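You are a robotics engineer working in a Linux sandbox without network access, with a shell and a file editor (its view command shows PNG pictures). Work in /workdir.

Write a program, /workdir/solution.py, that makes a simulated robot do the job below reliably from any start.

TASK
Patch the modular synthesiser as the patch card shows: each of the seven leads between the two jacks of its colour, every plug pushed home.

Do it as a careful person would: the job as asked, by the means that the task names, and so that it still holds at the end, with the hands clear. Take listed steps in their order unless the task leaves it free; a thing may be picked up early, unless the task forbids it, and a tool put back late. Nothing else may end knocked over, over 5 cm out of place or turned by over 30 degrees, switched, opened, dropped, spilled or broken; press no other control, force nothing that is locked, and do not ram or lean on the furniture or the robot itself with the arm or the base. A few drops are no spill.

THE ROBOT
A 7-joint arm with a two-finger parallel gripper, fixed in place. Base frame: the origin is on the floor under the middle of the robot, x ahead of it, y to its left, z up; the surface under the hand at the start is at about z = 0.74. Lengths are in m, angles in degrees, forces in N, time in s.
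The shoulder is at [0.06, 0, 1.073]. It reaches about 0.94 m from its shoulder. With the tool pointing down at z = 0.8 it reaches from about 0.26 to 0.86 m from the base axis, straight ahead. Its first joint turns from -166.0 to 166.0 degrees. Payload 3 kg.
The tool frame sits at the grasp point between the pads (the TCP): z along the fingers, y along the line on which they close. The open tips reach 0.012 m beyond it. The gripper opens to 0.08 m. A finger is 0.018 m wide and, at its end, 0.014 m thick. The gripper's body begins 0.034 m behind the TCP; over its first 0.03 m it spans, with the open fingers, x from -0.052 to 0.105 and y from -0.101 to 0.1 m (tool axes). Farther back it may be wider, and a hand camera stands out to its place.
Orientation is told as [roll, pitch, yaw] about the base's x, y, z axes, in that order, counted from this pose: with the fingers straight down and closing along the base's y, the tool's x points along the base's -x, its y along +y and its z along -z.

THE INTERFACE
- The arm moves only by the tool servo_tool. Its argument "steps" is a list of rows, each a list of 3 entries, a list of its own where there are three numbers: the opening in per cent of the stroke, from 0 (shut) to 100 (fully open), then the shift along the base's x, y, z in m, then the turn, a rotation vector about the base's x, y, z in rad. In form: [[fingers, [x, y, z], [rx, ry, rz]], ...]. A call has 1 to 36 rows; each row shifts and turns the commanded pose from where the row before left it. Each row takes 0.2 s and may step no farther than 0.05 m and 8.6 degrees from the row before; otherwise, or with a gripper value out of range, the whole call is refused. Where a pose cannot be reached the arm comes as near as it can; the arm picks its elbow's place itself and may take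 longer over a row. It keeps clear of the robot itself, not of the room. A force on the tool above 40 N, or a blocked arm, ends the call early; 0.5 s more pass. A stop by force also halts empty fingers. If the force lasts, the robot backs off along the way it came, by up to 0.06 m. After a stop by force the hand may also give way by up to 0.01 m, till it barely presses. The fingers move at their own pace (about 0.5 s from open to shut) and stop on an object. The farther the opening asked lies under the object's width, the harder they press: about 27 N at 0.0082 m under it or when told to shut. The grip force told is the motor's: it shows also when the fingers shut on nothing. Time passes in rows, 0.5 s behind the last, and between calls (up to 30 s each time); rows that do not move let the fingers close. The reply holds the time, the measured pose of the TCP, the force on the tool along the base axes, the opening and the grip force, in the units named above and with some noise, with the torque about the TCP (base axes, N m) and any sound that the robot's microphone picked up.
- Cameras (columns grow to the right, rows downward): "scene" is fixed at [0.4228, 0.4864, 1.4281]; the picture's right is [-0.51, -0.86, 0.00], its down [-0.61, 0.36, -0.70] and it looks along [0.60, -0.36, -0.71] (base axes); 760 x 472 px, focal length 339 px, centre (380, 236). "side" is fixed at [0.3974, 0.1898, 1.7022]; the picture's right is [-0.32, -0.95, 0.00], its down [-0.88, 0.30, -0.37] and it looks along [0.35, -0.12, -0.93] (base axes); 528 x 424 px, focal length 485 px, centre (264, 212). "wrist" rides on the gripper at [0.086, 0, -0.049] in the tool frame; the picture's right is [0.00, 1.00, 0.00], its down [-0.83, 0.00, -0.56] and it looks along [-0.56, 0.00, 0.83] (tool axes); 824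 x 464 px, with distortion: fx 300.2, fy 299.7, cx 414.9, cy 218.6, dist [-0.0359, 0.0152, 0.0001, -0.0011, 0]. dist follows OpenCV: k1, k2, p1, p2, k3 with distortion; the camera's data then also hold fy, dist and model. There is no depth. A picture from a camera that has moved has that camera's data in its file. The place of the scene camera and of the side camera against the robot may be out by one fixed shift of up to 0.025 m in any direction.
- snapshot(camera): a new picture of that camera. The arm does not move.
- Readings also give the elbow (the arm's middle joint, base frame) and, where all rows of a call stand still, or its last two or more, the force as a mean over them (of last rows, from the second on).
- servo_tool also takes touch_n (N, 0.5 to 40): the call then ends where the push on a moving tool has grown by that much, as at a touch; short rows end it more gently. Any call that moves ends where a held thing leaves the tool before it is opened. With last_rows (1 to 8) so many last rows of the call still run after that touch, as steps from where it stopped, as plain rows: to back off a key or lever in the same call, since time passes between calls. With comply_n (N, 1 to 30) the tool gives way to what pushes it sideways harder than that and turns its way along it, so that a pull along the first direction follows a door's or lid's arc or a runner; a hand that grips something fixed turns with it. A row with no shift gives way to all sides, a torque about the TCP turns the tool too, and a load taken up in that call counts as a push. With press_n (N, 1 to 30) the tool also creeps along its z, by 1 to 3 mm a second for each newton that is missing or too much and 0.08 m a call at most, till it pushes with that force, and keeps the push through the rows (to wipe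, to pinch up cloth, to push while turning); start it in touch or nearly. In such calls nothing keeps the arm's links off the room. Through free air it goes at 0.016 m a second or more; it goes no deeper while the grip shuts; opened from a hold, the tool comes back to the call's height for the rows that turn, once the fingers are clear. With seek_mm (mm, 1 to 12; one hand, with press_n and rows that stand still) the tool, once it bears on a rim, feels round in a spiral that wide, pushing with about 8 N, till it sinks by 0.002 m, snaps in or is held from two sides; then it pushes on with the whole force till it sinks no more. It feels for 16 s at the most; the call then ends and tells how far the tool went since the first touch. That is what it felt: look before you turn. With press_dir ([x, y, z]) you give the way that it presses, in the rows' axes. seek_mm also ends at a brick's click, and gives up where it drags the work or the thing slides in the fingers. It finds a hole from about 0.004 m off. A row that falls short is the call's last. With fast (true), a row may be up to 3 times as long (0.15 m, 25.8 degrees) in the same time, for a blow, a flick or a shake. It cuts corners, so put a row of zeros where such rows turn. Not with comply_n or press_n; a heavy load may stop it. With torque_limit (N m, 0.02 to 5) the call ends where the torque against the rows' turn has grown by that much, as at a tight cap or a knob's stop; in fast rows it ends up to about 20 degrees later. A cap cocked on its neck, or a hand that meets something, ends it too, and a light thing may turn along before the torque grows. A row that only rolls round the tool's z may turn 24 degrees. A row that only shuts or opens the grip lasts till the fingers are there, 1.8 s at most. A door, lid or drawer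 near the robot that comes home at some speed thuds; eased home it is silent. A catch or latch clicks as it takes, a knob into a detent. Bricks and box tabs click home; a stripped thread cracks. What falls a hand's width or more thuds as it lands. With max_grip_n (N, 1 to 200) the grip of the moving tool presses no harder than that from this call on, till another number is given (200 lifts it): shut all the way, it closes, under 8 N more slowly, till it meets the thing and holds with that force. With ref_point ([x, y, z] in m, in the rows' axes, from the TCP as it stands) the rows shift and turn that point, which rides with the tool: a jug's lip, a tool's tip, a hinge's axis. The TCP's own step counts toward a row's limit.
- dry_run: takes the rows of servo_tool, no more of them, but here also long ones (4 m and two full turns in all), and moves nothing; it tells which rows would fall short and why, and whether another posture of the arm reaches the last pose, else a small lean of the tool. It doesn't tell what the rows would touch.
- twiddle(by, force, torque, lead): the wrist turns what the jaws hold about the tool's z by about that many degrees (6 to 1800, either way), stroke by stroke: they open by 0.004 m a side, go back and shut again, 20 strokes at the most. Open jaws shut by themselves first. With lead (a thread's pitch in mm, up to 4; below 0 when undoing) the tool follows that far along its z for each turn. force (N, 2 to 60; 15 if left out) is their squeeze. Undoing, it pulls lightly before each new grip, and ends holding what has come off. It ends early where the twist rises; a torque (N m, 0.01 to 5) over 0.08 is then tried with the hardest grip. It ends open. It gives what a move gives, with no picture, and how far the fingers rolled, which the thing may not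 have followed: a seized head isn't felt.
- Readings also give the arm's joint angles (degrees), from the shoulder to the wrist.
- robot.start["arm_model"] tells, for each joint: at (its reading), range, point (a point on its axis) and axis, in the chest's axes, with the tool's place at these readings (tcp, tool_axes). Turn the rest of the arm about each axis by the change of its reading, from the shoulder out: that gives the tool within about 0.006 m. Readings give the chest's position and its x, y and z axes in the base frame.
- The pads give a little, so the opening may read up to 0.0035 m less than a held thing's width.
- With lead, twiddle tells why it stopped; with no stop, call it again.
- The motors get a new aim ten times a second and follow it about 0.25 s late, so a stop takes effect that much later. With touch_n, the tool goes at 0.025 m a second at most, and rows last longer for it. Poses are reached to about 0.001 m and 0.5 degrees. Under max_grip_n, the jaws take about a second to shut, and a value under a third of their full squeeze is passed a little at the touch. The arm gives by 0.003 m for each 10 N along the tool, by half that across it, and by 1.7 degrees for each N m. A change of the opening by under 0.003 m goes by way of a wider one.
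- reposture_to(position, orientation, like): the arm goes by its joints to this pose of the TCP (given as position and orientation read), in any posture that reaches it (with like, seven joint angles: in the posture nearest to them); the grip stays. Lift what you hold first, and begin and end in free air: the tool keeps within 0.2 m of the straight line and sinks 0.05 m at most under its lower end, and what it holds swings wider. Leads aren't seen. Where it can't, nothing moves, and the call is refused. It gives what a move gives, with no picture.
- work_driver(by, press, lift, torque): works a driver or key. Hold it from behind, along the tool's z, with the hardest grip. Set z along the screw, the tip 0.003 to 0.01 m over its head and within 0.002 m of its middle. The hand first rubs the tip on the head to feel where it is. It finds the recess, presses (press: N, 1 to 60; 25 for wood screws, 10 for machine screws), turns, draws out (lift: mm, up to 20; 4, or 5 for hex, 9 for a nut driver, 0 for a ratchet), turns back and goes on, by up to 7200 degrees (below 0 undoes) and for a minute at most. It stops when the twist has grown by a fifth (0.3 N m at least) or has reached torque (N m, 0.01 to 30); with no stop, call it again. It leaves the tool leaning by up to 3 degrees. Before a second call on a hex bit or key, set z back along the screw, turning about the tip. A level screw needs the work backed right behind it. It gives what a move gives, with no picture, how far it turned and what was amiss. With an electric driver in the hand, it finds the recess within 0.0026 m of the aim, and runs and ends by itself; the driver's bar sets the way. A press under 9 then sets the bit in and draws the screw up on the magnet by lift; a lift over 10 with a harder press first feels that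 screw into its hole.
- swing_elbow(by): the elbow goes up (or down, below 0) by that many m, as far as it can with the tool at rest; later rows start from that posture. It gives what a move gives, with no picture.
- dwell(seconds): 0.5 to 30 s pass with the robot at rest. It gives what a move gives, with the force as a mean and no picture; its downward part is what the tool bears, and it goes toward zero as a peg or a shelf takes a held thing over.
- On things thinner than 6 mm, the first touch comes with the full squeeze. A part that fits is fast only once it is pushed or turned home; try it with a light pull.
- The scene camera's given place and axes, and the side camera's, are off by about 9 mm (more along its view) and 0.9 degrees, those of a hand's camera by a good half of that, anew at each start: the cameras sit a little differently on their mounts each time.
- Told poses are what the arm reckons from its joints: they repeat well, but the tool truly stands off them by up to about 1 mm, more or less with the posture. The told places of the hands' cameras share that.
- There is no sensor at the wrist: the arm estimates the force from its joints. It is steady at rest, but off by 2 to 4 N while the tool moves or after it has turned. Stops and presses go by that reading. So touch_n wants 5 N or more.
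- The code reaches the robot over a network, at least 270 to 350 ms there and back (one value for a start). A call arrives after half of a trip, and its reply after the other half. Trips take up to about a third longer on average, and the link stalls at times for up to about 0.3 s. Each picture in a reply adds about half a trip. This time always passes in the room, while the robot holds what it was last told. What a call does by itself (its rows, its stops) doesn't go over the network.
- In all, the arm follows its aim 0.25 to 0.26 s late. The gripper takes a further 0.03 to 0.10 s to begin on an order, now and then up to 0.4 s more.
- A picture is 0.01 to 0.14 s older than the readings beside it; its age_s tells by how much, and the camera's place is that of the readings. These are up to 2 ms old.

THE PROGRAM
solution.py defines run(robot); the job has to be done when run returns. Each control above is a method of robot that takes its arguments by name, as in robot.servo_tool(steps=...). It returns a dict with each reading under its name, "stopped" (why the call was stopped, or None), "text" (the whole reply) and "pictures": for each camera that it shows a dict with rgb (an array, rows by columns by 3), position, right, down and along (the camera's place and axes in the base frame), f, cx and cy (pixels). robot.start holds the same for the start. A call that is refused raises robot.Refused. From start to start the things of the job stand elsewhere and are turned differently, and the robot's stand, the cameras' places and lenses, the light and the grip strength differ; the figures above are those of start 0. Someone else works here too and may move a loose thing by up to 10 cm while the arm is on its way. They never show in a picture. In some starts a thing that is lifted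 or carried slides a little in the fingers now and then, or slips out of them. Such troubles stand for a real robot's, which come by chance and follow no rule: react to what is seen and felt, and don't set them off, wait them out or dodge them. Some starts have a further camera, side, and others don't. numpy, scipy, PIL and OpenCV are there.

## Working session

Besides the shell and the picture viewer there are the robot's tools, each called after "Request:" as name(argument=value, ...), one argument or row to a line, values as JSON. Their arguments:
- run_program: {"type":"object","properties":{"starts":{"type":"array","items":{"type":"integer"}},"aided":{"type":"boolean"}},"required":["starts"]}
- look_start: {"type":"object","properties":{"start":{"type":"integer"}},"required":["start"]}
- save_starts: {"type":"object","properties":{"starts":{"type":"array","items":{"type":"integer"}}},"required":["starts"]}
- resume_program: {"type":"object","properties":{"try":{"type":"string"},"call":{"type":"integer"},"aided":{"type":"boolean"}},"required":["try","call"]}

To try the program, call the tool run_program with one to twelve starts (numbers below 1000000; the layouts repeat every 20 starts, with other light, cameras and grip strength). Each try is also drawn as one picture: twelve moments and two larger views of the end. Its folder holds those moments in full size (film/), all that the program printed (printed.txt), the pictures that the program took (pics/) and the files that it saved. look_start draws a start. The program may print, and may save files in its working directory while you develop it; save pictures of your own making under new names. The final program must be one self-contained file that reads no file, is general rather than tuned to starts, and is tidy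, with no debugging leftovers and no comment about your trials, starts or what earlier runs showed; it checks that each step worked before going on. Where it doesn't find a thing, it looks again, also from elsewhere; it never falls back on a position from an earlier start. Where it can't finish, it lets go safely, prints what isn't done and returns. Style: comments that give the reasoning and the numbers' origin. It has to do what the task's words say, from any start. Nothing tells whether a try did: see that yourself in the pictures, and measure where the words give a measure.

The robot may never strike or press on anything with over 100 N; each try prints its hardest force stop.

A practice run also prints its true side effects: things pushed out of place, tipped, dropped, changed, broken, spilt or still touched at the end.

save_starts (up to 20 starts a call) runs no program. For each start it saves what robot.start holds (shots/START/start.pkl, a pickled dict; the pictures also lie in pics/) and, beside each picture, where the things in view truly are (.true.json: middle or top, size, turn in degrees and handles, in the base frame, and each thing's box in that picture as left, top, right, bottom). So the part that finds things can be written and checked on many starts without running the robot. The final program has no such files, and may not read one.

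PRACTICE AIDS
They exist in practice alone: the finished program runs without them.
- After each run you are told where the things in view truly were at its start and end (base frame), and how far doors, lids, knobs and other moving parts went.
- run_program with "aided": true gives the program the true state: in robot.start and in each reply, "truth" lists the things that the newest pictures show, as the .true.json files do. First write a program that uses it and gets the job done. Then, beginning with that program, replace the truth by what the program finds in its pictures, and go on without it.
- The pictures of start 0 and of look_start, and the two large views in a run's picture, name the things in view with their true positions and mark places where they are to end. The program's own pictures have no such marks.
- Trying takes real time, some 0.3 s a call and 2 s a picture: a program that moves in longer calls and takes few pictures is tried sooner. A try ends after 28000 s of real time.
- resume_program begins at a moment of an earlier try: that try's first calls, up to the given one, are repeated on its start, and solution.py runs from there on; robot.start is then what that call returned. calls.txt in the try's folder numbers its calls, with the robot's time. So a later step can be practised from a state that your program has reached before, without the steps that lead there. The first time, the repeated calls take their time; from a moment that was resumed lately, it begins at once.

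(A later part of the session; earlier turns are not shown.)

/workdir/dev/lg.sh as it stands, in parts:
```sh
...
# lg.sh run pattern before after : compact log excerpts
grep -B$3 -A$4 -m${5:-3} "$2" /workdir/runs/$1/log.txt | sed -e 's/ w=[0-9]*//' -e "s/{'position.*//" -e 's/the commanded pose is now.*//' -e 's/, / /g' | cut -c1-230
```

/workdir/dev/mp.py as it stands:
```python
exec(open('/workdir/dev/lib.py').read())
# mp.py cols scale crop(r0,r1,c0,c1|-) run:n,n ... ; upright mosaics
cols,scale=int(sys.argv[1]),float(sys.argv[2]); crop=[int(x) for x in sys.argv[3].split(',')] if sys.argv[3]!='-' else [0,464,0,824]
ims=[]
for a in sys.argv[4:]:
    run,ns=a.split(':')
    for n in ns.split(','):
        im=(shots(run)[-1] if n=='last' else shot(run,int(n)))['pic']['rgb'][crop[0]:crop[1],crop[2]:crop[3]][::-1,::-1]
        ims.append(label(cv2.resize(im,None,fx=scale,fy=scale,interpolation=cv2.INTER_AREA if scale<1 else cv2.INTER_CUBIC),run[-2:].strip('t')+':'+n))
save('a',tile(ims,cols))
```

```bash
cd /workdir; awk '/#110 snap/,/#207 /' runs/032_start135/log.txt | sed 's/ w=[0-9]*//; s/ q=\[[^]]*\] e=\[[^]]*\]//' | cut -c1-230 | grep -v dry_run
```

```text
   #110 snap wrist 
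look red
   #111 servo[8] t=203.2 p=[0.326, -0.5806, 1.0366] o=[0.1, 10.3, -71.2] f=[-2.9, 0.1, -0.8] g=0.0176  
   #112 snap wrist 
   #113 servo[4] t=205.8 p=[0.2576, -0.4199, 1.045] o=[0.0, 19.7, -60.9] f=[-1.3, 0.5, -0.5] g=0.0176  
   #114 snap wrist 
   #115 servo[6] t=208.8 p=[0.3808, -0.2325, 1.0053] o=[0.3, 30.3, -40.8] f=[-1.5, -1.1, 0.4] g=0.0176  
   #116 snap wrist 
   #117 servo[6] t=211.8 p=[0.5501, -0.0868, 1.0454] o=[-0.1, 20.0, -21.2] f=[-1.5, -0.5, -1.7] g=0.0176  
   #118 snap wrist 
   #119 servo[4] t=214.5 p=[0.7164, -0.1312, 1.0374] o=[0.2, 10.2, -11.3] f=[-0.3, 0.6, -1.2] g=0.0176  
   #120 snap wrist 
grip red barrel [-166.  -92.  -46.] [168.  30.   0.] 6.9
   #122 servo[23] t=221.4 p=[0.546, -0.152, 0.8059] o=[-0.2, 29.9, 127.0] f=[1.6, -1.9, -2.2] g=0.0176  
   #123 snap wrist 
   #125 servo[4] t=224.6 p=[0.5721, -0.1798, 0.7686] o=[0.0, 29.7, 125.9] f=[1.9, -3.4, -1.3] g=0.0328  
   #126 servo[7] t=226.8 p=[0.5716, -0.1792, 0.7555] o=[0.1, 30.2, 126.5] f=[1.5, 0.3, 1.6] g=0.0328 {'touch_n': 14} 
   #127 servo[3] t=228.5 p=[0.5715, -0.178, 0.7559] o=[0.1, 30.1, 126.7] f=[1.77, 3.4, -0.04] g=0.0088  
   #128 servo[3] t=229.9 p=[0.5724, -0.1797, 0.774] o=[0.1, 30.2, 126.6] f=[3.1, 2.8, -6.3] g=0.0090  
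crossing set()
draw [-154. -263.  -46.] [180.   0.   0.]
   #129 servo[8] t=231.7 p=[0.572, -0.1802, 0.8267] o=[0.2, 29.9, 126.6] f=[-0.9, 3.1, -1.3] g=0.0000  ['stopped in row 4: the held thing left the tool; the commanded pose is now the measured one']
MISHAP red stopped in row 4: the held thing left the tool; the commanded pose is now the measured one
   #130 servo[3] t=233.3 p=[0.5712, -0.1804, 0.8258] o=[0.3, 29.9, 126.6] f=[-2.54, 2.54, -1.37] g=0.0180  
   #131 servo[4] t=235.0 p=[0.5709, -0.1802, 0.9795] o=[0.3, 29.8, 126.7] f=[0.4, -0.7, -2.7] g=0.0180  
   #132 servo[23] t=240.5 p=[0.3915, -0.242, 0.9961] o=[-0.2, 20.1, -41.4] f=[-2.5, 3.2, 0.8] g=0.0180  
===== red 1
   #133 snap wrist 
grip red barrel [-185. -106.  -46.] [-45.   0.   0.] 4.5
   #135 servo[11] t=245.0 p=[0.5737, -0.1463, 0.8125] o=[0.1, 0.1, -85.8] f=[-3.7, 3.2, 0.9] g=0.0180  
   #136 snap wrist 
grip red barrel [-170. -104.  -46.] [-17. -15.   0.] 4.5
   #138 servo[11] t=249.6 p=[0.5532, -0.1503, 0.812] o=[0.1, -15.2, -58.0] f=[-3.1, 3.4, 2.2] g=0.0180  
   #139 snap wrist 
look red
   #140 servo[4] t=252.3 p=[0.5527, -0.1501, 0.9795] o=[0.1, -15.1, -58.0] f=[-3.9, 4.4, -0.3] g=0.0180  
   #141 repos[0] t=254.6 p=[0.3915, -0.2428, 0.9953] o=[0.0, 20.1, -40.9] f=[-2.4, 3.9, 0.9] g=0.0180 {'position': [0.3915133293262738, -0.24261763866841343, 0.9951084113918804], 'orientation': [3.1805546814635168e-15, 20.00000000
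   #142 servo[8] t=257.2 p=[0.325, -0.5804, 1.0377] o=[-0.1, 10.0, -71.4] f=[-4.7, 4.9, 1.6] g=0.0180  
   #143 snap wrist 
   #144 servo[4] t=259.9 p=[0.2576, -0.4201, 1.0448] o=[0.0, 19.7, -61.0] f=[-3.4, 1.4, 0.9] g=0.0180  
   #145 snap wrist 
   #146 servo[6] t=262.9 p=[0.3814, -0.2331, 1.0052] o=[0.0, 30.2, -41.3] f=[-3.7, 1.8, 1.3] g=0.0180  
   #147 snap wrist 
   #148 servo[6] t=266.9 p=[0.5495, -0.0868, 1.045] o=[0.1, 20.0, -20.8] f=[-2.5, 3.4, -0.3] g=0.0180  
   #149 snap wrist 
   #150 servo[4] t=270.4 p=[0.7172, -0.13, 1.0375] o=[0.1, 10.0, -11.1] f=[-3.8, 2.1, -0.7] g=0.0180  
   #151 snap wrist 
===== red 1
   #152 servo[8] t=274.2 p=[0.3917, -0.2434, 0.995] o=[0.1, 20.0, -41.1] f=[-0.4, 3.5, 1.0] g=0.0180  
   #153 snap wrist 
   #154 servo[12] t=278.7 p=[0.5481, -0.1838, 0.9555] o=[-0.3, -45.0, 14.0] f=[-1.1, 2.4, 2.4] g=0.0180  
   #155 servo[6] t=280.9 p=[0.5723, -0.2099, 0.842] o=[-0.4, -44.9, -18.6] f=[-2.4, 3.2, 0.3] g=0.0180  
   #157 servo[10] t=284.1 p=[0.593, -0.2186, 0.8112] o=[0.3, -44.9, -19.4] f=[-1.1, -0.5, 2.5] g=0.0180 {'touch_n': 15} 
   #158 servo[3] t=285.8 p=[0.5935, -0.2178, 0.8113] o=[0.5, -45.0, -19.4] f=[-0.37, 1.31, 1.98] g=0.0092  
   #159 servo[11] t=288.9 p=[0.5936, -0.2189, 0.8404] o=[0.3, -44.9, -19.3] f=[-1.3, -0.3, -1.0] g=0.0092  ['heard: pop']
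   #160 snap wrist 
held red 19.5 10.5 7.5 from 21.0 8.0 0.0 1.41
lane [ -28. -223.  -46.] 35
   #161 servo[8] t=293.1 p=[0.5933, -0.2184, 0.9906] o=[0.1, -10.2, 8.7] f=[-0.5, -0.5, -1.1] g=0.0092  
   #162 repos[0] t=295.6 p=[0.5941, -0.2188, 0.9898] o=[0.1, -10.2, 8.6] f=[-1.1, -1.1, -1.3] g=0.0092 {'position': [0.5936, -0.2189, 0.99], 'orientation': [-7.951386703658792e-16, -10.000000000000002, 8.914767211072826], 'like': 
   #163 servo[7] t=297.8 p=[0.5813, -0.2135, 1.2406] o=[-0.1, 9.9, 9.1] f=[-0.3, -2.4, -2.5] g=0.0092  
   #164 servo[7] t=300.2 p=[0.2983, -0.2069, 1.24] o=[0.0, 15.1, 13.8] f=[0.2, -1.3, -0.9] g=0.0092  
   #165 servo[17] t=304.5 p=[0.5186, -0.2163, 0.9099] o=[0.0, -35.7, 14.0] f=[1.1, -0.9, 0.5] g=0.0092  
   #166 repos[0] t=308.5 p=[0.5188, -0.2163, 0.91] o=[0.4, -35.7, 13.6] f=[0.4, 0.5, 1.8] g=0.0092 {'position': [0.5186, -0.2163, 0.9099], 'orientation': [0.0, -35.7, 13.999999999999991], 'like': [-25.251042278527006, 5.0, 0.0, 14
fold [  72.  -27. -101.  150.   25.   -1.  -75.] [ -23.    5.   -1.  142.   82.   22. -114.]
   #167 servo[6] t=310.6 p=[0.5934, -0.2181, 0.8527] o=[-0.4, -37.6, -18.7] f=[1.3, 1.1, 1.1] g=0.0092  
   #169 snap wrist 
held red 19.5 10.5 7.5 from 19.5 10.5 7.5 1.38
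   #170 servo[2] t=312.9 p=[0.593, -0.2175, 0.8354] o=[-0.1, -37.2, -18.9] f=[0.7, 1.0, 1.2] g=0.0092  
   #171 servo[3] t=314.4 p=[0.5922, -0.2175, 0.8289] o=[0.2, -37.6, -19.1] f=[1.9, -0.2, 0.8] g=0.0092  
   #172 servo[6] t=316.4 p=[0.5951, -0.218, 0.8202] o=[0.2, -37.8, -19.5] f=[-0.6, 1.7, 8.1] g=0.0092 {'touch_n': 11} 
poke 0.0 0.0 4.9 7 0
   #173 servo[8] t=318.9 p=[0.5944, -0.2178, 0.8175] o=[0.2, -38.5, -19.4] f=[3.47, 0.34, 12.9] g=0.0092 {'press_n': 13, 'press_dir': [0, 0, -1]} 
push 0 - 7.0 13 1.3
   #174 servo[8] t=321.3 p=[0.5946, -0.2179, 0.8173] o=[0.2, -38.3, -19.4] f=[1.09, 1.9, 13.03] g=0.0092 {'press_n': 13, 'press_dir': [0, 0, -1]} 
push 2 - 6.8 14 1.6
   #175 servo[8] t=323.8 p=[0.5926, -0.2176, 0.8164] o=[0.3, -38.6, -19.4] f=[5.63, 2.43, 12.24] g=0.0092 {'press_n': 13, 'press_dir': [0, 0, -1]} 
push -2 - 5.9 12 -0.4
   #176 servo[8] t=326.3 p=[0.593, -0.2174, 0.8155] o=[0.2, -37.8, -19.4] f=[-3.92, 4.35, 12.51] g=0.0092 {'press_n': 13, 'press_dir': [0, 0, -1]} 
push 4 - 4.9 12 -0.1
   #177 servo[8] t=328.7 p=[0.5925, -0.2174, 0.8152] o=[0.4, -38.6, -19.4] f=[5.35, 3.67, 12.42] g=0.0092 {'press_n': 13, 'press_dir': [0, 0, -1]} 
push -4 - 4.7 12 -0.6
   #178 servo[1] t=329.8 p=[0.592, -0.2172, 0.8152] o=[0.2, -38.6, -19.1] f=[6.1, 2.2, 3.8] g=0.0092  
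   #179 snap wrist 
held red 18.9 11.3 10.2 from 19.5 10.4 7.2 1.25
   #180 servo[3] t=332.4 p=[0.592, -0.2171, 0.8152] o=[0.2, -38.7, -19.1] f=[-1.54, 0.38, 0.08] g=0.0142  
   #181 servo[2] t=333.7 p=[0.5889, -0.2192, 0.8148] o=[0.1, -43.8, -19.5] f=[-1.2, 2.2, 0.0] g=0.0144 {'touch_n': 15} 
   #182 servo[3] t=335.4 p=[0.5908, -0.217, 0.815] o=[0.2, -44.2, -19.4] f=[-0.39, 6.56, 0.13] g=0.0092  
   #183 servo[8] t=337.8 p=[0.5905, -0.2166, 0.8105] o=[0.4, -44.3, -19.3] f=[0.3, 6.45, 9.55] g=0.0092 {'press_n': 13, 'press_dir': [0, 0, -1]} ['heard: snap']
push regrip snap 5.1
   #184 servo[1] t=338.9 p=[0.5905, -0.2165, 0.8105] o=[-0.1, -44.3, -19.2] f=[1.6, 5.4, 2.3] g=0.0092  
   #185 servo[3] t=340.8 p=[0.5905, -0.2164, 0.8105] o=[0.1, -44.3, -19.3] f=[0.55, -1.21, 0.34] g=0.0142  
   #186 servo[6] t=342.8 p=[0.5561, -0.2085, 0.8852] o=[-0.3, -43.9, -18.9] f=[-0.6, -1.7, -1.9] g=0.0142  
===== red 1
   #187 servo[3] t=344.7 p=[0.4731, -0.2257, 0.9791] o=[0.2, -35.0, -19.3] f=[-0.9, -0.1, 0.3] g=0.0182  
   #188 repos[0] t=347.4 p=[0.3921, -0.2432, 0.9957] o=[0.0, 19.8, -41.3] f=[-1.2, -1.5, 0.1] g=0.0182 {'position': [0.3915133293262738, -0.24261763866841343, 0.9951084113918804], 'orientation': [3.1805546814635168e-15, 20.0000000
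   #189 snap wrist 
grip red barrel [-237.   55.  -45.] [90. 15. 10.] 5.5
   #191 servo[17] t=353.4 p=[0.7371, -0.2281, 0.814] o=[10.4, 15.0, 51.9] f=[0.5, -1.8, -1.9] g=0.0182  
   #192 snap wrist 
look red
   #193 servo[4] t=356.5 p=[0.6989, -0.2156, 0.9803] o=[10.2, 14.9, 51.8] f=[2.5, -2.1, -2.6] g=0.0182  
   #194 servo[13] t=360.0 p=[0.3927, -0.2427, 0.9948] o=[0.3, 19.6, -41.3] f=[0.0, 0.1, 0.2] g=0.0182  
   #195 servo[8] t=362.6 p=[0.3248, -0.5811, 1.0373] o=[0.0, 10.5, -71.0] f=[-3.5, -0.9, -0.5] g=0.0182  
   #196 snap wrist 
   #197 servo[4] t=365.3 p=[0.2591, -0.4192, 1.0449] o=[-0.2, 19.7, -60.7] f=[-1.9, -0.3, -1.5] g=0.0182  
   #198 snap wrist 
   #199 servo[6] t=368.5 p=[0.3805, -0.233, 1.006] o=[-0.2, 30.2, -41.3] f=[-0.6, -1.4, -1.0] g=0.0182  
   #200 snap wrist 
   #201 servo[6] t=372.3 p=[0.5488, -0.0875, 1.044] o=[0.1, 20.2, -21.0] f=[-0.5, -1.1, -1.4] g=0.0182  
   #202 snap wrist 
   #203 servo[4] t=375.9 p=[0.7182, -0.13, 1.0382] o=[0.1, 9.9, -11.3] f=[-1.3, -0.9, -2.5] g=0.0182  
   #204 snap wrist 
===== red 1
   #205 servo[8] t=380.4 p=[0.3923, -0.2428, 0.994] o=[0.2, 20.0, -40.7] f=[-0.9, 0.1, -0.9] g=0.0182  
   #206 snap wrist 
   #207 servo[12] t=385.7 p=[0.5462, -0.1831, 0.9558] o=[0.2, -45.1, 13.4] f=[0.1, -0.7, -0.3] g=0.0182  
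```

```bash
cd /workdir; cat dev/src/40_table.py dev/src/60_grips.py
```

```text
# ---------------------------------------------------------------- the leads on the table
# Sizes were measured on close-ups: a bare pin, a coloured barrel, a tapering sleeve, the cable.

PIN_LENGTH = 14 * MM
BARREL_LENGTH = 26 * MM
BARREL_RADIUS = 5 * MM
LYING_Z = TABLE_Z + BARREL_RADIUS               # of a lying plug's axis


def standardised(patches):
    """Each patch (the last two axes) with zero mean and unit length, so that products are correlations."""
    centred = patches - patches.mean((-2, -1), keepdims=True)
    return centred / np.sqrt((centred ** 2).sum((-2, -1), keepdims=True) + 1.0)


class Shape:
    """A round piece of a lead seen from above, given by its radius (mm) at places (mm) along it."""

    def __init__(self, places, radii):
        self.spots = Grid((-8 * MM, 8 * MM), (places[0] * MM, places[-1] * MM), 1 * MM).points()
        across, along, _ = np.moveaxis(self.spots, -1, 0) / MM
        inside = np.clip(np.interp(along, places, radii) - np.abs(across) + 0.5, 0, 1)
        self.pattern = standardised(blur(inside.astype(np.float32), 0.8))
        self.half_size = np.array([7, places[-1]]) * MM
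        self.thickness = 2 * max(radii) * MM

    def takes_in(self, frame, points):
        return (np.abs(frame.local(points)[..., :2]) < self.half_size).all(-1)


# A plug's frame has its origin in the middle of the barrel and v towards the cable.
PLUG = Shape([-19, -13.5, -12.5, 12.5, 13.5, 22.5, 23.5, 25], [-1, -1, 5, 5, 4, 2.5, 2, 2])
CABLE = Shape([-8, 8], [2, 2])


def box_corners(frame, u_range, v_range, w_range):
    return frame.world([(u, v, w) for u in u_range for v in v_range for w in w_range])


def blank_hull(mask, pixels):
    cv2.fillConvexPoly(mask, cv2.convexHull(np.rint(np.clip(pixels, -20000, 20000)).astype(np.int32)), 0)


class Table:
    """A map of the table from above; each picture renews the part that it shows."""

    GRID = Grid((-0.65, 0.65), (-0.55, 0.35), 1 * MM)

    def __init__(self, panel, card, grey):
        self.panel, self.card, self.grey = panel, card, grey
        self.frame = Frame.facing(raised(panel.origin, LYING_Z - 1 * MM), panel.yaw)
        self.points = self.frame.world(self.GRID.points())
        self.hues = np.full(self.GRID.shape + (2,), WOOD)
        self.source = np.zeros(self.GRID.shape, np.float32)         # the number of the picture that showed each cell
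        self.top = self.half_size = self.on_top = self.number = self.covered = self.thick = None

    def cell(self, points):
        return self.GRID.cell(self.frame.local(points))

    def sample(self, image, points):
        cells = self.cell(points).astype(np.float32).reshape(len(points), -1, 2)
        return cv2.remap(image, cells, None, cv2.INTER_LINEAR).reshape(np.shape(points)[:-1])

    def renew(self, view, tool, plugged):
        eye = view.camera.origin
        clear = np.ones(view.rgb.shape[:2], np.float32)
        for side in (-1, 1):                    # the fingers, 20 mm apart or less, up to their knuckles
            finger = [(x, side * y, z) for x in (-0.012, 0.012)
                      for y, z in ((0, 0.015), (0.027, 0.015), (0, -0.03), (0.05, -0.03))]
            blank_hull(clear, view.project(tool.world(finger)))
        shown = (view.sample(self.points, clear) > 0.99).astype(np.uint8)
        shown &= norm(self.points[..., :2] - eye[:2]) < 1.4 * (eye[2] - TABLE_Z)    # slanting rays smear
        case = box_corners(self.panel, (-CASE[0], CASE[0]), (-CASE[1], CASE[1]), (TABLE_Z - PANEL_Z, 0.0))
        card = box_corners(self.card, (-0.215, 0.215), (0, min(CARD_SIZE[1], eye[2] - TABLE_Z)), (-0.005, 0.005))
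        plugs = [box_corners(self.panel, (u - 0.006, u + 0.006), (v - 0.006, v + 0.006), (0, 0.05))
                 for u, v, _ in map(jack_point, plugged)]
        for corners in [case, np.vstack([card, [raised(corner, TABLE_Z) for corner in card]])] + plugs:
            drop = np.maximum(eye[2] - corners[:, 2:], 0.005)
            blank_hull(shown, self.cell(eye + (corners - eye) * (eye[2] - self.frame.origin[2]) / drop))
        shown = cv2.erode(shown, np.ones((5, 5))) > 0
        self.hues[shown] = (hue(view.sample(self.points)) - self.grey)[shown]
        self.source[shown] = self.source.max() + 1
        self._sort()

    def _sort(self):
        self.number, self.covered = classify(self.hues)
        disc = cv2.getStructuringElement(cv2.MORPH_ELLIPSE, (9, 9))       # fits into a barrel, not into a cable
        self.thick = cv2.morphologyEx((self.covered > 0.4).astype(np.uint8), cv2.MORPH_OPEN, disc) > 0

    def find_edges(self):
        """Fits the rectangle that takes in most wood and least else; the room begins beyond it."""
        soft, seen = blur(self.hues, 3.0), self.source > 0
        wood = np.median(soft[seen & (norm(self.points - self.frame.origin) < 0.3)], axis=0)
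        # Wall and floor count five times as much, since other furniture may be of wood too.
        other = cv2.morphologyEx((norm(soft - wood) > 0.09).astype(np.uint8), cv2.MORPH_OPEN, np.ones((25, 25)))
        evidence = np.where(seen, 1.0 - 6.0 * other, -0.05).astype(np.float32)
        grid = Grid((-0.6, 0.6), (-0.6, 0.6), 5 * MM)
        middle = grid.shape[0] // 2
        best = -np.inf
        for yaw in self.frame.yaw + np.arange(-30, 31):
            frame = Frame.facing(self.frame.origin, yaw)
            image = self.sample(evidence, frame.world(grid.points()))
            spans = [slice(middle - 40, middle + 40)] * 2
            for axis in (1, 0, 1, 0):
                sums = np.cumsum(image[spans[0]].sum(0) if axis else image[:, spans[1]].sum(1))
                spans[axis] = slice(sums[:middle].argmin() + 1, middle + sums[middle:].argmax() + 1)
            rows, columns = spans
            if image[rows, columns].sum() > best:
                best = image[rows, columns].sum()
                low, high = grid.point(np.array([columns.start, columns.stop]) - 0.5,
                                       np.array([rows.stop, rows.start]) - 0.5)
                self.top, self.half_size = Frame(frame.world((low + high) / 2), frame.axes), (high - low)[:2] / 2
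        self.on_top = self.overhang(self.points) < -20 * MM        # a shelf's side may pass for a colour

    def overhang(self, points):
        """How far points lie beyond the table's edges; negative on the table."""
        return (np.abs(self.top.local(points)[..., :2]) - self.half_size).max(-1)

    def cover(self, colour):
        return self.covered * (self.on_top & (self.number == COLOURS.index(colour)))

    def lead(self, colour):
        """Where a lead lies, without the specks and fringes that other things add to its colour."""
        _, labels, sizes, _ = cv2.connectedComponentsWithStats((self.cover(colour) > 0.6).astype(np.uint8))
        return (labels > 0) & (sizes[:, cv2.CC_STAT_AREA] > 100)[labels]

    def crossing(self, colour):
        """The other leads that touch this one."""
        beside = cv2.dilate(self.lead(colour).astype(np.uint8), np.ones((11, 11))) > 0
        return [other for other in COLOURS if other != colour and (beside & self.lead(other)).any()]

    def forget(self, colour):
        """Wipes a lead that has been picked up off the map."""
        self.hues[cv2.dilate((self.cover(colour) > 0.3).astype(np.uint8), np.ones((5, 5))) > 0] = WOOD
        self._sort()

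    def find(self, shape, cover, sigma, least_score):
        """Frames of the places where the shape lies in a colour's cover, the clearest first.

        It is sought along the ridges that stay bright under a blur of sigma (mm).
        """
        def scored(points):
            return (standardised(self.sample(cover, points)) * shape.pattern).sum((-2, -1))

        def placed(values):
            return Frame.facing(raised(values * MM, LYING_Z), 3 * values[2])

        soft = blur(cover, sigma)
        places = self.points[soft > np.maximum(0.55, cv2.dilate(soft, np.ones((5, 5))) - 0.03)]
        places = places[::3 + len(places) // 500]
        if not len(places):
            return []
        yaws = np.arange(0, 360, 10)
        scores = np.transpose([scored(places[:, None, None] + shape.spots @ turn('z', yaw - 90).T) for yaw in yaws])
        found = []
        while scores.max() > least_score - 0.15:
            place, way = np.unravel_index(scores.argmax(), scores.shape)
            guess = np.append(places[place, :2] / MM, yaws[way] / 3)
            fit = minimize(lambda values: -scored(placed(values).world(shape.spots)), guess, method='Nelder-Mead',
                           options={'initial_simplex': guess + 1.5 * np.eye(4, 3), 'xatol': 0.05, 'fatol': 1e-3})
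            frame = placed(fit.x)
            scores[shape.takes_in(frame, places)] = scores[place] = 0
            if -fit.fun > least_score and not any(shape.takes_in(other, frame.origin) for other in found):
                found.append(frame)
        return found

    def plugs(self, colour):
        """Frames of the plugs of a colour.

        A cable that arches towards the camera looks as thick as a barrel, and ends as abruptly where
        its picture does.  So a single picture has to show both the barrel's end and the pin's place.
        """
        def shown_whole(plug):
            sources = self.sample(self.source, plug.world([(0, v * MM, 0) for v in (-18, -15, -12, -9, -6)]))
            return np.ptp(sources) < 0.01 < sources.min()

        return [plug for plug in self.find(PLUG, self.cover(colour), 3.5, 0.75) if shown_whole(plug)]

    def clutter(self, colour, piece, pose, reach):
        """Areas (square mm) of cables and of plugs, other than the piece itself, under the fingertips."""
        fingers = Frame.facing(pose.frame.world([0, 0, 5 * MM]), pose.yaw)
        spots = fingers.world(Grid((-reach, reach), (-10 * MM, 12 * MM), 1 * MM).points())
        column, row = np.moveaxis(np.rint(self.cell(spots)).astype(int), -1, 0)
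        at = np.clip(row, 0, self.GRID.shape[0] - 1), np.clip(column, 0, self.GRID.shape[1] - 1)
        own = (self.number[at] == COLOURS.index(colour)) & (np.abs(piece.local(spots)[..., 0]) < 7.5 * MM)
        covered = self.covered[at] * ~own
        return covered[~self.thick[at]].sum(), covered[self.thick[at]].sum()


# ---------------------------------------------------------------- choosing a grip
# A plug lies level and has to go in upright.  The hand takes it leaning 45 degrees over the
# cable and plugs it leaning 45 degrees the other way: more either way, and the hand's body or
# its camera would meet the table.  A plug that can't be taken so is first pinched from above
# and laid on the free table in front of the synthesiser.

PLUG_LEAN = 45.0
PLUG_AXIS = attitude(0, PLUG_LEAN).T @ -heading(0)      # towards the pin, in the tool frame
PLUG_BELOW = attitude(0, PLUG_LEAN).T @ -UP
GRIP_BEHIND_FRONT = 21 * MM                     # the pads then bear on the barrel's rear half
FINGER_WIDTH, FINGER_THICKNESS = 18 * MM, 14 * MM
PLAY = 8 * MM                                   # between the open pads and what they come down on
APPROACH_OPENING = 2 * BARREL_RADIUS + PLAY
HOVER = 60 * MM                                 # back along the fingers: the camera then looks past them
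# The cable arches away from the camera's side of a held plug; its far pin then hangs this far
# below the TCP and this far to that side.
HANG_LENGTH, HANG_OFFSET = 0.345, 0.05


def hand_outline():
    """Points on the hand in the tool frame, from the robot's description and from side views."""
    fingers = [(x, y, z) for x in (-9, 9) for y in range(-30, 31, 6) for z in (12, -6, -25)]     # and their sweep
    body = [(across * np.interp(-z, [34, 60], [20, 32]), y, z)                 # close enough to meet a corner
            for z in (-34, -40, -47, -54, -61, -70, -80, -90) for across in np.linspace(-1, 1, 7)
            for y in range(-100, 101, 5) if z == -34 or abs(across) == 1 or abs(y) == 100]
    camera = [(x, y, z) for x, z in ((-52, -44), (60, -34), (105, -34), (105, -70)) for y in (-40, 0, 40)]
    wrist = [radius * heading(angle) + z * UP for angle in range(0, 360, 30)
             for radius, z in ((50, -110), (50, -130), (52, -150), (60, -175), (65, -200), (65, -270))]
    return np.array(fingers + body + camera + wrist) * MM


HAND = hand_outline()


def touch_height(lean, roll=0.0):
    """The TCP's height when the fingertips are on the table; measured by touch at several leans."""
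    lowered = (APPROACH_OPENING / 2 + FINGER_THICKNESS) * abs(np.sin(np.radians(roll)))
    return np.interp(abs(lean), [0, 15, 25], [0.7522, 0.7543, 0.755]) + lowered


def wrist_span(pose):
    """From the shoulder to the wrist, which lies 0.21 m behind the TCP and 0.088 m off the tool's axis."""
    along = pose.frame.axes[:, 2]
    way = pose.position - 0.2104 * along - SHOULDER
    ahead = way @ along
    return np.hypot(ahead, norm(way - ahead * along) - 0.088)


def within_reach(pose):
    """The pose, drawn in till the elbow is well bent."""
    while wrist_span(pose) > 0.66:
        pose = pose.shifted(-0.01 * heading(bearing(pose.position - SHOULDER)))
    return pose


def strain(pose):
    """0 well within the arm's reach, rising to 1 and beyond at its limits.

    The arm spans up to 0.715 m; under 0.3 m the forearm comes into line with the tool, and the wrist flips.
    """
    span = wrist_span(pose)
    turned = pose.yaw - bearing(pose.position - SHOULDER)
    return max(0.0, (span - 0.68) / 0.03, (0.32 - span) / 0.06, (0.33 - norm(pose.position[:2])) / 0.04,
               (abs(turned - 45) - 145) / 12)


def clearance(poses, panel, card, plugged):
    """The hand's least distance from the card and from the synthesiser with its knobs and plugs."""
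    points = np.vstack([pose.frame.world(HAND) for pose in poses])
    boxes = [((0, 0), CASE, 0.0), ((0, 24 * MM), (165 * MM, 12 * MM), 22 * MM)]     # middle, half size, top
    boxes += [(jack_point(jack)[:2], (15 * MM, 10 * MM), 45 * MM) for jack in plugged]
    local = panel.local(points)
    gaps = [np.maximum((np.abs(local[:, :2] - middle) - half).max(1), local[:, 2] - top) for middle, half, top in boxes]
    u, _, w = card.local(points).T
    return np.min(gaps + [np.max([np.abs(u) - CARD_SIZE[0] / 2, w, points[:, 2] - 1.0], axis=0)])


class Grip:
    """A way to take a piece of a lead: a plug ready for a jack, or a pinch that only serves to move it."""

    def __init__(self, piece, shape, pose, opening, cost, ready=False):
        self.piece, self.shape, self.pose, self.opening, self.cost = piece, shape, pose, opening, cost
        self.ready = ready
        self.trail, self.hanging = piece.yaw, 1.0                 # which way the lead runs, and what share of it
        self.hover = pose.backed(HOVER)
        if not ready:                                             # the pin may point at the fingers, and has to show
            self.hover = self.hover.shifted(-10 * MM * heading(piece.yaw))
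        self.above = pose.shifted(32 * MM * UP)                   # from here straight down, clear of the case's edge

    @property
    def turned(self):
        """The hand's yaw from the way the lead runs, once that has come into line with the pads."""
        return 90 * round(wrap(self.pose.yaw - self.trail) / 90)

    @staticmethod
    def opening_for(shape, askew):
        """A lead turns into line with the pads as they shut, so these may come down askew."""
        slant = np.radians(abs(askew))
        return shape.thickness / np.cos(slant) + FINGER_WIDTH * np.tan(slant) + PLAY

    @classmethod
    def on_plug(cls, plug, lean=PLUG_LEAN, askew=0):
        """With less lean the hand needs less room, but the plug has to be pivoted in the jack."""
        place = plug.world([0, GRIP_BEHIND_FRONT - BARREL_LENGTH / 2, 0])
        pose = Pose(raised(place, touch_height(lean)), plug.yaw + askew, lean)
        return cls(plug, PLUG, pose, cls.opening_for(PLUG, askew), (PLUG_LEAN - lean) / 15 + abs(askew) / 30, True)

    @classmethod
    def pinches(cls, piece, shape, cost):
        """A lean or a roll gains reach; rolled by more than 10 degrees, the higher pad would miss the barrel."""
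        for askew, roll in [(0, 0), (-20, 0), (20, 0), (-35, 0), (35, 0)] + [(0, -10), (0, 10)] * (shape is PLUG):
            for yaw in piece.yaw + askew + np.array([0, 180]):
                for lean in (0, -15, 15, 30):
                    # The fingertips' middle, or their lower corner when leaning, comes down on the lead.
                    tips = np.array([-7 * MM * np.sign(lean), 0, 10 * MM])
                    pose = Pose.placing(tips, piece.origin, yaw, lean, roll).at_height(touch_height(lean, roll))
                    yield cls(piece, shape, pose, cls.opening_for(shape, askew),
                              cost + abs(askew) / 30 + abs(lean) / 50 + abs(roll) / 20)

    def is_like(self, other, distance):
        return (self.ready == other.ready and norm(self.pose.position - other.pose.position) < distance
                and norm(self.pose.angles - other.pose.angles) < 9 + 6 * self.ready)


def hindrance(grip, table, colour, plugged):
    """What the arm's reach, the room and other leads add to a grip's cost; infinite if they forbid it."""
    stretch = strain(grip.pose)
    if stretch > 1:
        return np.inf
    way = grip.pose, grip.pose.shifted(16 * MM * UP), grip.above, grip.hover
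    room = clearance(way, table.panel, table.card, plugged)
    overhang = table.overhang(grip.hover.frame.world(HAND)).max()       # a shelf may stand right beside the table
    if room < 4 * MM or overhang > (0.0 if grip.ready else 0.02):
        return np.inf
    cables, plugs = table.clutter(colour, grip.piece, grip.pose, grip.opening / 2 + FINGER_THICKNESS)
    # Fingers that land on a cable still reach a barrel's widest part, and the barrel keeps the pads
    # from that cable.  Landing on a plug, they reach nothing.
    clutter = plugs / 12 + cables / (60 if grip.shape is PLUG and not grip.ready else 20)
    if grip.ready and clutter > 1.5:
        return np.inf
    turned = abs(grip.pose.yaw - table.panel.yaw)
    return 2 * stretch + turned / 200 + clutter + max(0, 1 - room / 0.02) + 60 * max(0, overhang + 0.01)


def possible_grips(table, colour, plugged):
    """The grips on a lead that the map and the room allow."""
    def allowed(grips):
        for grip in grips:
            grip.cost += hindrance(grip, table, colour, plugged)
            if grip.cost < np.inf:
                yield grip

    plugs = table.plugs(colour)
    grips = list(allowed(Grip.on_plug(plug, lean, askew)
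                         for plug in plugs for lean in (PLUG_LEAN, 30) for askew in (0, -20, 20)))
    for plug in plugs:
        grips += allowed(Grip.pinches(plug, PLUG, 3.5))
    return grips


def cable_grips(table, colour, plugged):
    """Pinches on the cable, for when the plugs lie side by side or out of reach.

    A cable keeps a sharp bend, so it has to trail as it lies: from a plug onwards, or both ends from its bight.
    """
    lead = table.lead(colour)
    grips = []
    for cable in table.find(CABLE, table.cover(colour), 1.2, 0.8):
        from_plug = min(cable.origin - table.points[lead & table.thick], key=norm, default=UP)
        way = from_plug if norm(from_plug) < 0.07 else (table.points[lead] - cable.origin).sum(0)
        from_end = min(norm(from_plug), 0.15)
        for grip in Grip.pinches(cable, CABLE, 6 + 15 * from_end):
            grip.trail += 90 * round(wrap(bearing(way) - cable.yaw) / 90)
            grip.hanging = 1 - from_end / HANG_LENGTH
            grip.cost += hindrance(grip, table, colour, plugged)
            if grip.cost < np.inf:
                grips.append(grip)
    return grips
```

```bash
cd /workdir; awk '/#439 snap/,/#481 /' runs/032_start136/log.txt | sed 's/ w=[0-9]*//; s/ e=\[[^]]*\]//' | cut -c1-260 | grep -v dry_run; grep -n 'stopped in' runs/032_start127/log.txt runs/032_start134/log.txt | grep -v touch_n | cut -c1-420
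```

```text
   #439 snap wrist 
   #440 servo[12] t=820.1 p=[0.4408, -0.2911, 0.9552] o=[-0.3, -45.1, 0.5] f=[-0.6, 0.3, -2.5] g=0.0178 q=[-23, -6, -16, 149, 92, 25, -124]  
   #441 servo[7] t=822.5 p=[0.4614, -0.32, 0.8419] o=[0.6, -44.9, -43.6] f=[-0.3, 0.3, 0.7] g=0.0178 q=[19, 29, -50, 135, 163, 18, -138]  
   #443 servo[10] t=825.9 p=[0.4746, -0.3319, 0.8182] o=[0.1, -45.2, -43.1] f=[0.3, 0.2, 2.1] g=0.0178 q=[23, 40, -53, 132, 158, 23, -124] {'touch_n': 15} ["stopped in row 10: the force on the tool changed by as much as was asked; the commanded pose now lies o
MISHAP orange something keeps the fingers from a standing plug
   #444 servo[3] t=827.4 p=[0.4744, -0.331, 0.8174] o=[-0.5, -44.8, -42.7] f=[1.01, 0.18, -1.23] g=0.0138 q=[23, 40, -52, 132, 158, 22, -124]  
   #445 servo[6] t=829.4 p=[0.4483, -0.3069, 0.8919] o=[-0.5, -44.7, -42.7] f=[0.9, 1.6, -2.1] g=0.0138 q=[41, 29, -70, 140, 151, 16, -121]  
   #446 servo[3] t=831.8 p=[0.3733, -0.3008, 0.9802] o=[0.1, -35.4, -43.0] f=[1.1, 0.0, -2.9] g=0.0178 q=[124, 14, -153, 159, 79, -2, -64]  
   #447 repos[0] t=837.8 p=[0.2975, -0.2957, 0.9948] o=[0.0, 19.8, -54.9] f=[0.4, 0.7, -1.5] g=0.0178 q=[-53, -12, 2, 141, 1, 70, 2] {'position': [0.29774723883466586, -0.2957694378944127, 0.995153018345996], 'orientation': [3.1805546814635168e-15, 20.00000000

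   #448 servo[5] t=839.6 p=[0.4187, -0.2691, 0.9278] o=[0.0, -9.6, -64.8] f=[0.1, 1.2, -0.6] g=0.0178 q=[-49, -6, 13, 152, -8, 25, 36]  
   #449 snap wrist 
   #450 servo[3] t=841.5 p=[0.3258, -0.336, 0.9271] o=[0.1, -10.4, -54.7] f=[0.5, 0.7, -1.0] g=0.0178 q=[-52, -9, 0, 157, -1, 21, 4]  
   #451 snap wrist 
   #452 servo[3] t=843.6 p=[0.2316, -0.4003, 0.9273] o=[0.2, -9.8, -44.9] f=[1.4, -0.6, -2.0] g=0.0178 q=[-54, -8, -14, 155, 5, 24, -27]  
   #453 snap wrist 
check 1.0 -1.0 - 0.0 0.0 -1.0 0.5 -0.5 0.5 0.0 - - - -
===== orange 9
   #454 servo[2] t=845.3 p=[0.2317, -0.3996, 0.9798] o=[0.0, -9.7, -45.1] f=[2.2, 0.1, -2.0] g=0.0178 q=[-58, -15, -10, 153, 2, 33, -24]  
   #455 servo[5] t=847.2 p=[0.2984, -0.2959, 0.9958] o=[-0.1, 19.4, -54.5] f=[-0.1, -3.1, -1.4] g=0.0178 q=[-53, -12, 1, 141, 1, 70, 2]  
   #456 snap wrist 
   #457 servo[12] t=851.5 p=[0.4396, -0.2919, 0.9545] o=[-0.1, -44.4, 0.4] f=[0.2, -1.5, -2.6] g=0.0178 q=[-3, -7, -36, 149, 90, 23, -122]  
   #458 servo[7] t=853.7 p=[0.4615, -0.3201, 0.8416] o=[0.4, -44.9, -43.4] f=[-0.5, 0.6, -0.9] g=0.0178 q=[19, 29, -50, 135, 163, 18, -137]  
   #460 servo[10] t=857.0 p=[0.4746, -0.3304, 0.818] o=[0.3, -45.5, -43.1] f=[-0.1, -0.6, 4.3] g=0.0178 q=[24, 40, -53, 133, 158, 23, -124] {'touch_n': 15} ["stopped in row 10: the force on the tool changed by as much as was asked; the commanded pose now lies 
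MISHAP orange something keeps the fingers from a standing plug
   #461 servo[3] t=858.5 p=[0.4746, -0.3304, 0.8174] o=[-0.2, -45.1, -42.7] f=[1.71, -1.94, 0.69] g=0.0138 q=[24, 41, -53, 132, 158, 23, -123]  
   #462 servo[7] t=860.7 p=[0.4487, -0.3066, 0.8919] o=[-0.2, -45.0, -42.7] f=[0.6, -0.5, -2.4] g=0.0138 q=[42, 29, -70, 141, 151, 17, -121]  
   #463 servo[3] t=863.0 p=[0.3733, -0.3011, 0.9806] o=[0.2, -35.4, -42.8] f=[1.6, -1.4, -2.0] g=0.0178 q=[120, 15, -150, 159, 80, -1, -66]  
   #464 repos[0] t=869.4 p=[0.2982, -0.2958, 0.9954] o=[0.0, 20.2, -55.0] f=[1.6, -1.3, -0.9] g=0.0178 q=[-52, -11, 0, 140, 1, 71, 3] {'position': [0.29774723883466586, -0.2957694378944127, 0.995153018345996], 'orientation': [3.1805546814635168e-15, 20.0000000

   #465 servo[5] t=871.5 p=[0.4186, -0.2692, 0.9266] o=[-0.2, -10.1, -64.6] f=[1.0, -1.1, -0.4] g=0.0178 q=[-48, -6, 12, 152, -9, 24, 36]  
   #466 snap wrist 
   #467 servo[3] t=873.4 p=[0.325, -0.336, 0.9278] o=[0.3, -10.1, -55.0] f=[1.2, -0.8, -1.6] g=0.0178 q=[-51, -9, -1, 157, -1, 22, 4]  
   #468 snap wrist 
   #469 servo[3] t=875.5 p=[0.2322, -0.3998, 0.9271] o=[0.2, -10.0, -44.7] f=[2.1, -0.7, -1.0] g=0.0178 q=[-52, -8, -15, 155, 5, 23, -27]  
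   #470 snap wrist 
check 0.5 -1.0 - 0.0 0.0 -1.0 0.5 -0.5 0.5 0.0 - - - -
===== orange 9
   #471 servo[2] t=877.2 p=[0.2318, -0.4, 0.979] o=[0.1, -9.9, -44.8] f=[2.6, -1.4, -2.0] g=0.0178 q=[-58, -15, -10, 153, 2, 33, -25]  
   #472 servo[5] t=879.1 p=[0.2986, -0.2959, 0.9967] o=[-0.5, 19.6, -54.5] f=[1.5, -1.7, -1.1] g=0.0178 q=[-53, -12, 2, 141, 1, 70, 2]  
   #473 snap wrist 
   #474 servo[12] t=883.3 p=[0.4399, -0.2918, 0.9548] o=[0.2, -44.5, 0.2] f=[1.6, -2.5, -1.7] g=0.0178 q=[1, -7, -40, 149, 89, 22, -122]  
   #475 servo[7] t=885.5 p=[0.4619, -0.32, 0.8417] o=[0.5, -45.0, -43.1] f=[-0.1, -1.0, -0.7] g=0.0178 q=[19, 29, -50, 135, 163, 19, -137]  
   #477 servo[10] t=888.7 p=[0.4756, -0.3335, 0.8125] o=[-0.2, -45.4, -42.4] f=[-2.8, 2.7, 3.4] g=0.0175 q=[20, 40, -50, 132, 160, 23, -128] {'touch_n': 15} 
   #478 servo[3] t=890.3 p=[0.4759, -0.3334, 0.8121] o=[-0.3, -45.4, -42.9] f=[-2.15, 2.74, 3.8] g=0.0090 q=[20, 40, -50, 131, 161, 22, -128]  
   #479 servo[11] t=893.4 p=[0.4769, -0.3331, 0.8414] o=[-0.2, -45.4, -42.9] f=[1.5, 0.8, -0.4] g=0.0090 q=[24, 37, -54, 132, 156, 20, -124]  ['heard: pop']
   #480 snap wrist 
held orange 19.7 8.7 2.0 from 21.0 8.0 0.0 1.17
lane [   0. -223.  -46.] 35
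   #481 servo[9] t=896.9 p=[0.4769, -0.3331, 0.9899] o=[0.1, -10.0, -4.9] f=[1.4, 0.9, -1.8] g=0.0090 q=[17, 0, -56, 134, 10, 38, -42]  
runs/032_start127/log.txt:217:   #172 servo[3] t=302.6 w=362 p=[0.5321, 0.198, 0.7549] o=[0.2, -15.0, -1.6] f=[-2.39, 0.58, 2.5] g=0.0118 q=[22, 32, -6, 133, -60, 2, 79] e=[0.28, 0.08, 1.3]  ['stopped in row 1: the force on the tool passed its limit at 40 N (the readings are from after the stop); the commanded pose is now the measured one']
```

```bash
cd /workdir; awk '/#165 /,/#176 /' runs/032_start127/log.txt | sed 's/ w=[0-9]*//; s/ e=\[[^]]*\]//' | cut -c1-300 | grep -v dry_run; echo; grep -n -B6 -A3 'limit at 40' runs/032_start134/log.txt | sed 's/ w=[0-9]*//; s/ e=\[[^]]*\]//' | cut -c1-330; grep -c 'limit at 40' runs/029*/log.txt runs/032*/log.txt
```

```text
   #165 snap wrist 
grip yellow barrel [-184. -132.  -45.] [ -4. -15.   0.] 3.8
   #167 servo[9] t=296.8 p=[0.506, 0.1969, 0.8131] o=[-0.1, -15.2, 0.3] f=[-0.3, -0.2, -0.8] g=0.0178 q=[15, 19, 2, 142, -54, 6, 70]  
   #168 snap wrist 
   #170 servo[3] t=299.4 p=[0.5327, 0.1975, 0.7678] o=[-0.1, -15.0, -1.6] f=[1.4, -0.9, -0.5] g=0.0178 q=[19, 29, -3, 135, -58, 4, 76]  
   #171 servo[7] t=301.6 p=[0.5325, 0.1979, 0.7547] o=[-0.1, -15.0, -1.5] f=[-1.2, 1.4, -0.8] g=0.0178 q=[22, 32, -6, 133, -60, 2, 78] {'touch_n': 14} 
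   #172 servo[3] t=302.6 p=[0.5321, 0.198, 0.7549] o=[0.2, -15.0, -1.6] f=[-2.39, 0.58, 2.5] g=0.0118 q=[22, 32, -6, 133, -60, 2, 79]  ['stopped in row 1: the force on the tool passed its limit at 40 N (the readings are from after the stop); the commanded pose is now the measured one']
   #173 servo[3] t=304.0 p=[0.5328, 0.1974, 0.7751] o=[0.1, -15.0, -1.5] f=[-1.7, 1.3, 0.5] g=0.0085 q=[18, 28, -2, 135, -57, 4, 75]  
crossing set()
draw [ -98. -263.  -45.] [ 0. 15.  0.]
   #174 servo[9] t=306.9 p=[0.5122, 0.1102, 0.9894] o=[0.2, 7.5, 4.1] f=[1.2, 2.3, -0.9] g=0.0085 q=[-13, -5, 26, 135, 4, 57, 6]  
   #175 servo[21] t=311.9 p=[0.5472, 0.1127, 1.0864] o=[-0.4, 5.4, 3.5] f=[-0.3, -1.4, -0.7] g=0.0085 q=[-13, -6, 25, 122, 3, 69, 7] {'touch_n': 7} 
taut 0.2964
   #176 servo[13] t=315.3 p=[0.4042, 0.1028, 0.9102] o=[0.3, 14.6, 4.0] f=[-0.4, 0.0, 0.7] g=0.0085 q=[-9, -9, 25, 153, 9, 50, 4]  

262-   #208 dry_run every row is in reach
263-grip yellow barrel [-177.  -99.  -45.] [-28. -15.   0.] 5.8
264-   #209 servo[10] t=355.8 p=[0.57, 0.0832, 0.8129] o=[-0.1, -15.1, -22.6] f=[-0.5, 2.5, -2.5] g=0.0180 q=[21, 22, -13, 140, -27, 7, 58]  
265-   #210 snap wrist 
266-   #211 dry_run every row is in reach
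267-   #212 servo[3] t=358.6 p=[0.596, 0.078, 0.7684] o=[0.0, -15.1, -16.8] f=[-0.4, 1.8, -1.1] g=0.0252 q=[16, 31, -10, 133, -27, 2, 52]  
268:   #213 servo[7] t=361.1 p=[0.5946, 0.0783, 0.7535] o=[0.0, -15.1, -16.9] f=[0.4, 0.1, -0.8] g=0.0252 q=[17, 34, -11, 133, -27, 0, 53] {'touch_n': 14} ['stopped in row 7: the force on the tool passed its limit at 40 N (the readings are from after the stop); the commanded pose is now the measured one']
269-   #214 servo[3] t=362.7 p=[0.595, 0.0806, 0.7539] o=[0.1, -15.2, -16.6] f=[0.56, 3.92, -0.44] g=0.0092 q=[17, 34, -11, 133, -27, 0, 52]  
270-   #215 servo[3] t=364.1 p=[0.5949, 0.0805, 0.7732] o=[0.0, -15.1, -16.6] f=[-0.6, 3.1, -2.0] g=0.0090 q=[16, 30, -10, 134, -27, 2, 51]  
271-crossing set()
runs/029_start100/log.txt:0
runs/029_start101/log.txt:0
runs/029_start102/log.txt:0
runs/029_start104/log.txt:0
runs/029_start105/log.txt:2
runs/029_start108/log.txt:0
runs/029_start109/log.txt:0
runs/029_start110/log.txt:0
runs/029_start111/log.txt:0
runs/029_start117/log.txt:0
runs/029_start119/log.txt:1
runs/029_start120/log.txt:0
runs/032_start121/log.txt:0
runs/032_start123/log.txt:0
runs/032_start125/log.txt:0
runs/032_start126/log.txt:0
runs/032_start127/log.txt:1
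runs/032_start129/log.txt:0
runs/032_start132/log.txt:0
runs/032_start133/log.txt:0
runs/032_start134/log.txt:1
runs/032_start135/log.txt:0
runs/032_start136/log.txt:0
runs/032_start138/log.txt:0
```

```bash
cd /workdir; awk '/#186 /,/#252 /' runs/032_start132/log.txt | sed 's/ w=[0-9]*//; s/ e=\[[^]]*\]//; s/ q=\[[^]]*\]//' | cut -c1-200 | grep -E '^(poke|held|brush|lane|fold)|touch_n'; python3 dev/mp.py 3 1.0 120,464,250,580 032_start132:185,191,196,216,224,248
```

```text
held blue 19.7 8.7 -0.5 from 20.5 10.1 3.5 1.15
   #194 servo[6] t=352.1 p=[0.5797, 0.0358, 0.8233] o=[-0.5, -45.6, 37.9] f=[-2.7, -2.7, 2.6] g=0.0091 {'touch_n': 11} ["stopped in row 6: the force on the tool changed by as much as was asked; the co
poke 0.0 0.0 0.7 2 0
held blue 19.0 8.1 -2.5 from 19.7 8.7 -0.5 1.41
   #199 servo[6] t=358.7 p=[0.579, 0.0349, 0.8224] o=[0.0, -46.3, 37.5] f=[0.0, -1.3, 0.3] g=0.0091 {'touch_n': 11} ["stopped in row 6: the force on the tool changed by as much as was asked; the comma
poke -1.8 -1.3 0.9 -1 1
held blue 19.7 7.9 -3.0 from 19.0 8.1 -2.5 1.4
   #204 servo[6] t=365.3 p=[0.5828, 0.0373, 0.8236] o=[0.0, -46.0, 37.4] f=[-0.2, 0.6, 1.6] g=0.0091 {'touch_n': 11} ["stopped in row 6: the force on the tool changed by as much as was asked; the comm
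poke 1.8 1.3 0.4 0 2
held blue 19.7 7.5 -4.5 from 19.7 7.9 -3.0 1.32
   #209 servo[6] t=371.9 p=[0.5811, 0.0346, 0.8236] o=[0.1, -46.2, 36.9] f=[2.4, -1.0, -0.3] g=0.0091 {'touch_n': 11} ["stopped in row 6: the force on the tool changed by as much as was asked; the com
poke 0.3 -2.2 0.4 0 4
held blue 19.5 7.6 -4.0 from 19.7 7.5 -4.5 1.36
   #214 servo[6] t=378.4 p=[0.5789, 0.0376, 0.8235] o=[0.1, -46.0, 37.1] f=[-0.4, -3.0, 0.5] g=0.0091 {'touch_n': 11} ["stopped in row 6: the force on the tool changed by as much as was asked; the com
poke -2.0 0.8 0.3 2 3
held blue 19.5 7.8 -3.5 from 19.5 7.6 -4.0 1.37
   #219 servo[6] t=385.0 p=[0.5829, 0.0352, 0.8237] o=[0.1, -45.6, 37.6] f=[-1.1, -0.9, 2.4] g=0.0091 {'touch_n': 11} ["stopped in row 6: the force on the tool changed by as much as was asked; the com
poke 2.0 -0.8 0.1 2 2
brush (12, -50)
   #222 servo[8] t=390.4 p=[0.5904, 0.0452, 0.8267] o=[0.2, -46.1, 37.0] f=[1.2, 1.0, 0.8] g=0.0091 {'touch_n': 8} 
   #223 servo[16] t=394.4 p=[0.541, 0.0066, 0.8264] o=[-0.6, -46.2, 38.0] f=[0.3, 0.9, 0.1] g=0.0091 {'touch_n': 8} 
held blue 19.5 7.8 -3.5 from 19.5 7.8 -3.5 1.41
   #226 servo[5] t=401.3 p=[0.5802, 0.0386, 0.8236] o=[0.0, -46.1, 37.0] f=[-0.7, 1.0, 2.4] g=0.0091 {'touch_n': 11} ["stopped in row 5: the force on the tool changed by as much as was asked; the comm
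poke -0.3 2.2 0.2 4 3
held blue 18.8 8.0 -3.0 from 19.5 7.8 -3.5 1.39
   #231 servo[6] t=407.9 p=[0.5767, 0.0342, 0.8241] o=[0.1, -46.1, 37.2] f=[-1.5, -0.3, 0.2] g=0.0091 {'touch_n': 11} ["stopped in row 6: the force on the tool changed by as much as was asked; the com
poke -3.5 -2.7 -1.0 -2 2
held blue 20.1 7.3 -5.0 from 18.8 8.0 -3.0 1.36
   #236 servo[6] t=414.4 p=[0.585, 0.0397, 0.8244] o=[-0.6, -45.7, 37.7] f=[2.0, -1.0, 2.0] g=0.0091 {'touch_n': 11} ["stopped in row 6: the force on the tool changed by as much as was asked; the comm
poke 3.5 2.7 -0.1 3 4
held blue 19.8 7.4 -5.0 from 20.1 7.3 -5.0 1.39
   #241 servo[6] t=420.9 p=[0.576, 0.0326, 0.8242] o=[0.2, -45.9, 37.3] f=[-0.7, -1.1, 2.7] g=0.0091 {'touch_n': 11} ["stopped in row 5: the force on the tool changed by as much as was asked; the comm
poke -5.3 -4.0 -0.2 4 4
held blue 20.1 7.2 -5.5 from 19.8 7.4 -5.0 1.35
   #246 servo[6] t=427.6 p=[0.5872, 0.0419, 0.8241] o=[0.3, -46.4, 37.4] f=[-0.6, -1.1, -0.4] g=0.0091 {'touch_n': 11} ["stopped in row 6: the force on the tool changed by as much as was asked; the co
poke 5.3 4.0 0.2 0 4
held blue 20.0 7.2 -5.5 from 20.1 7.2 -5.5 1.39
```

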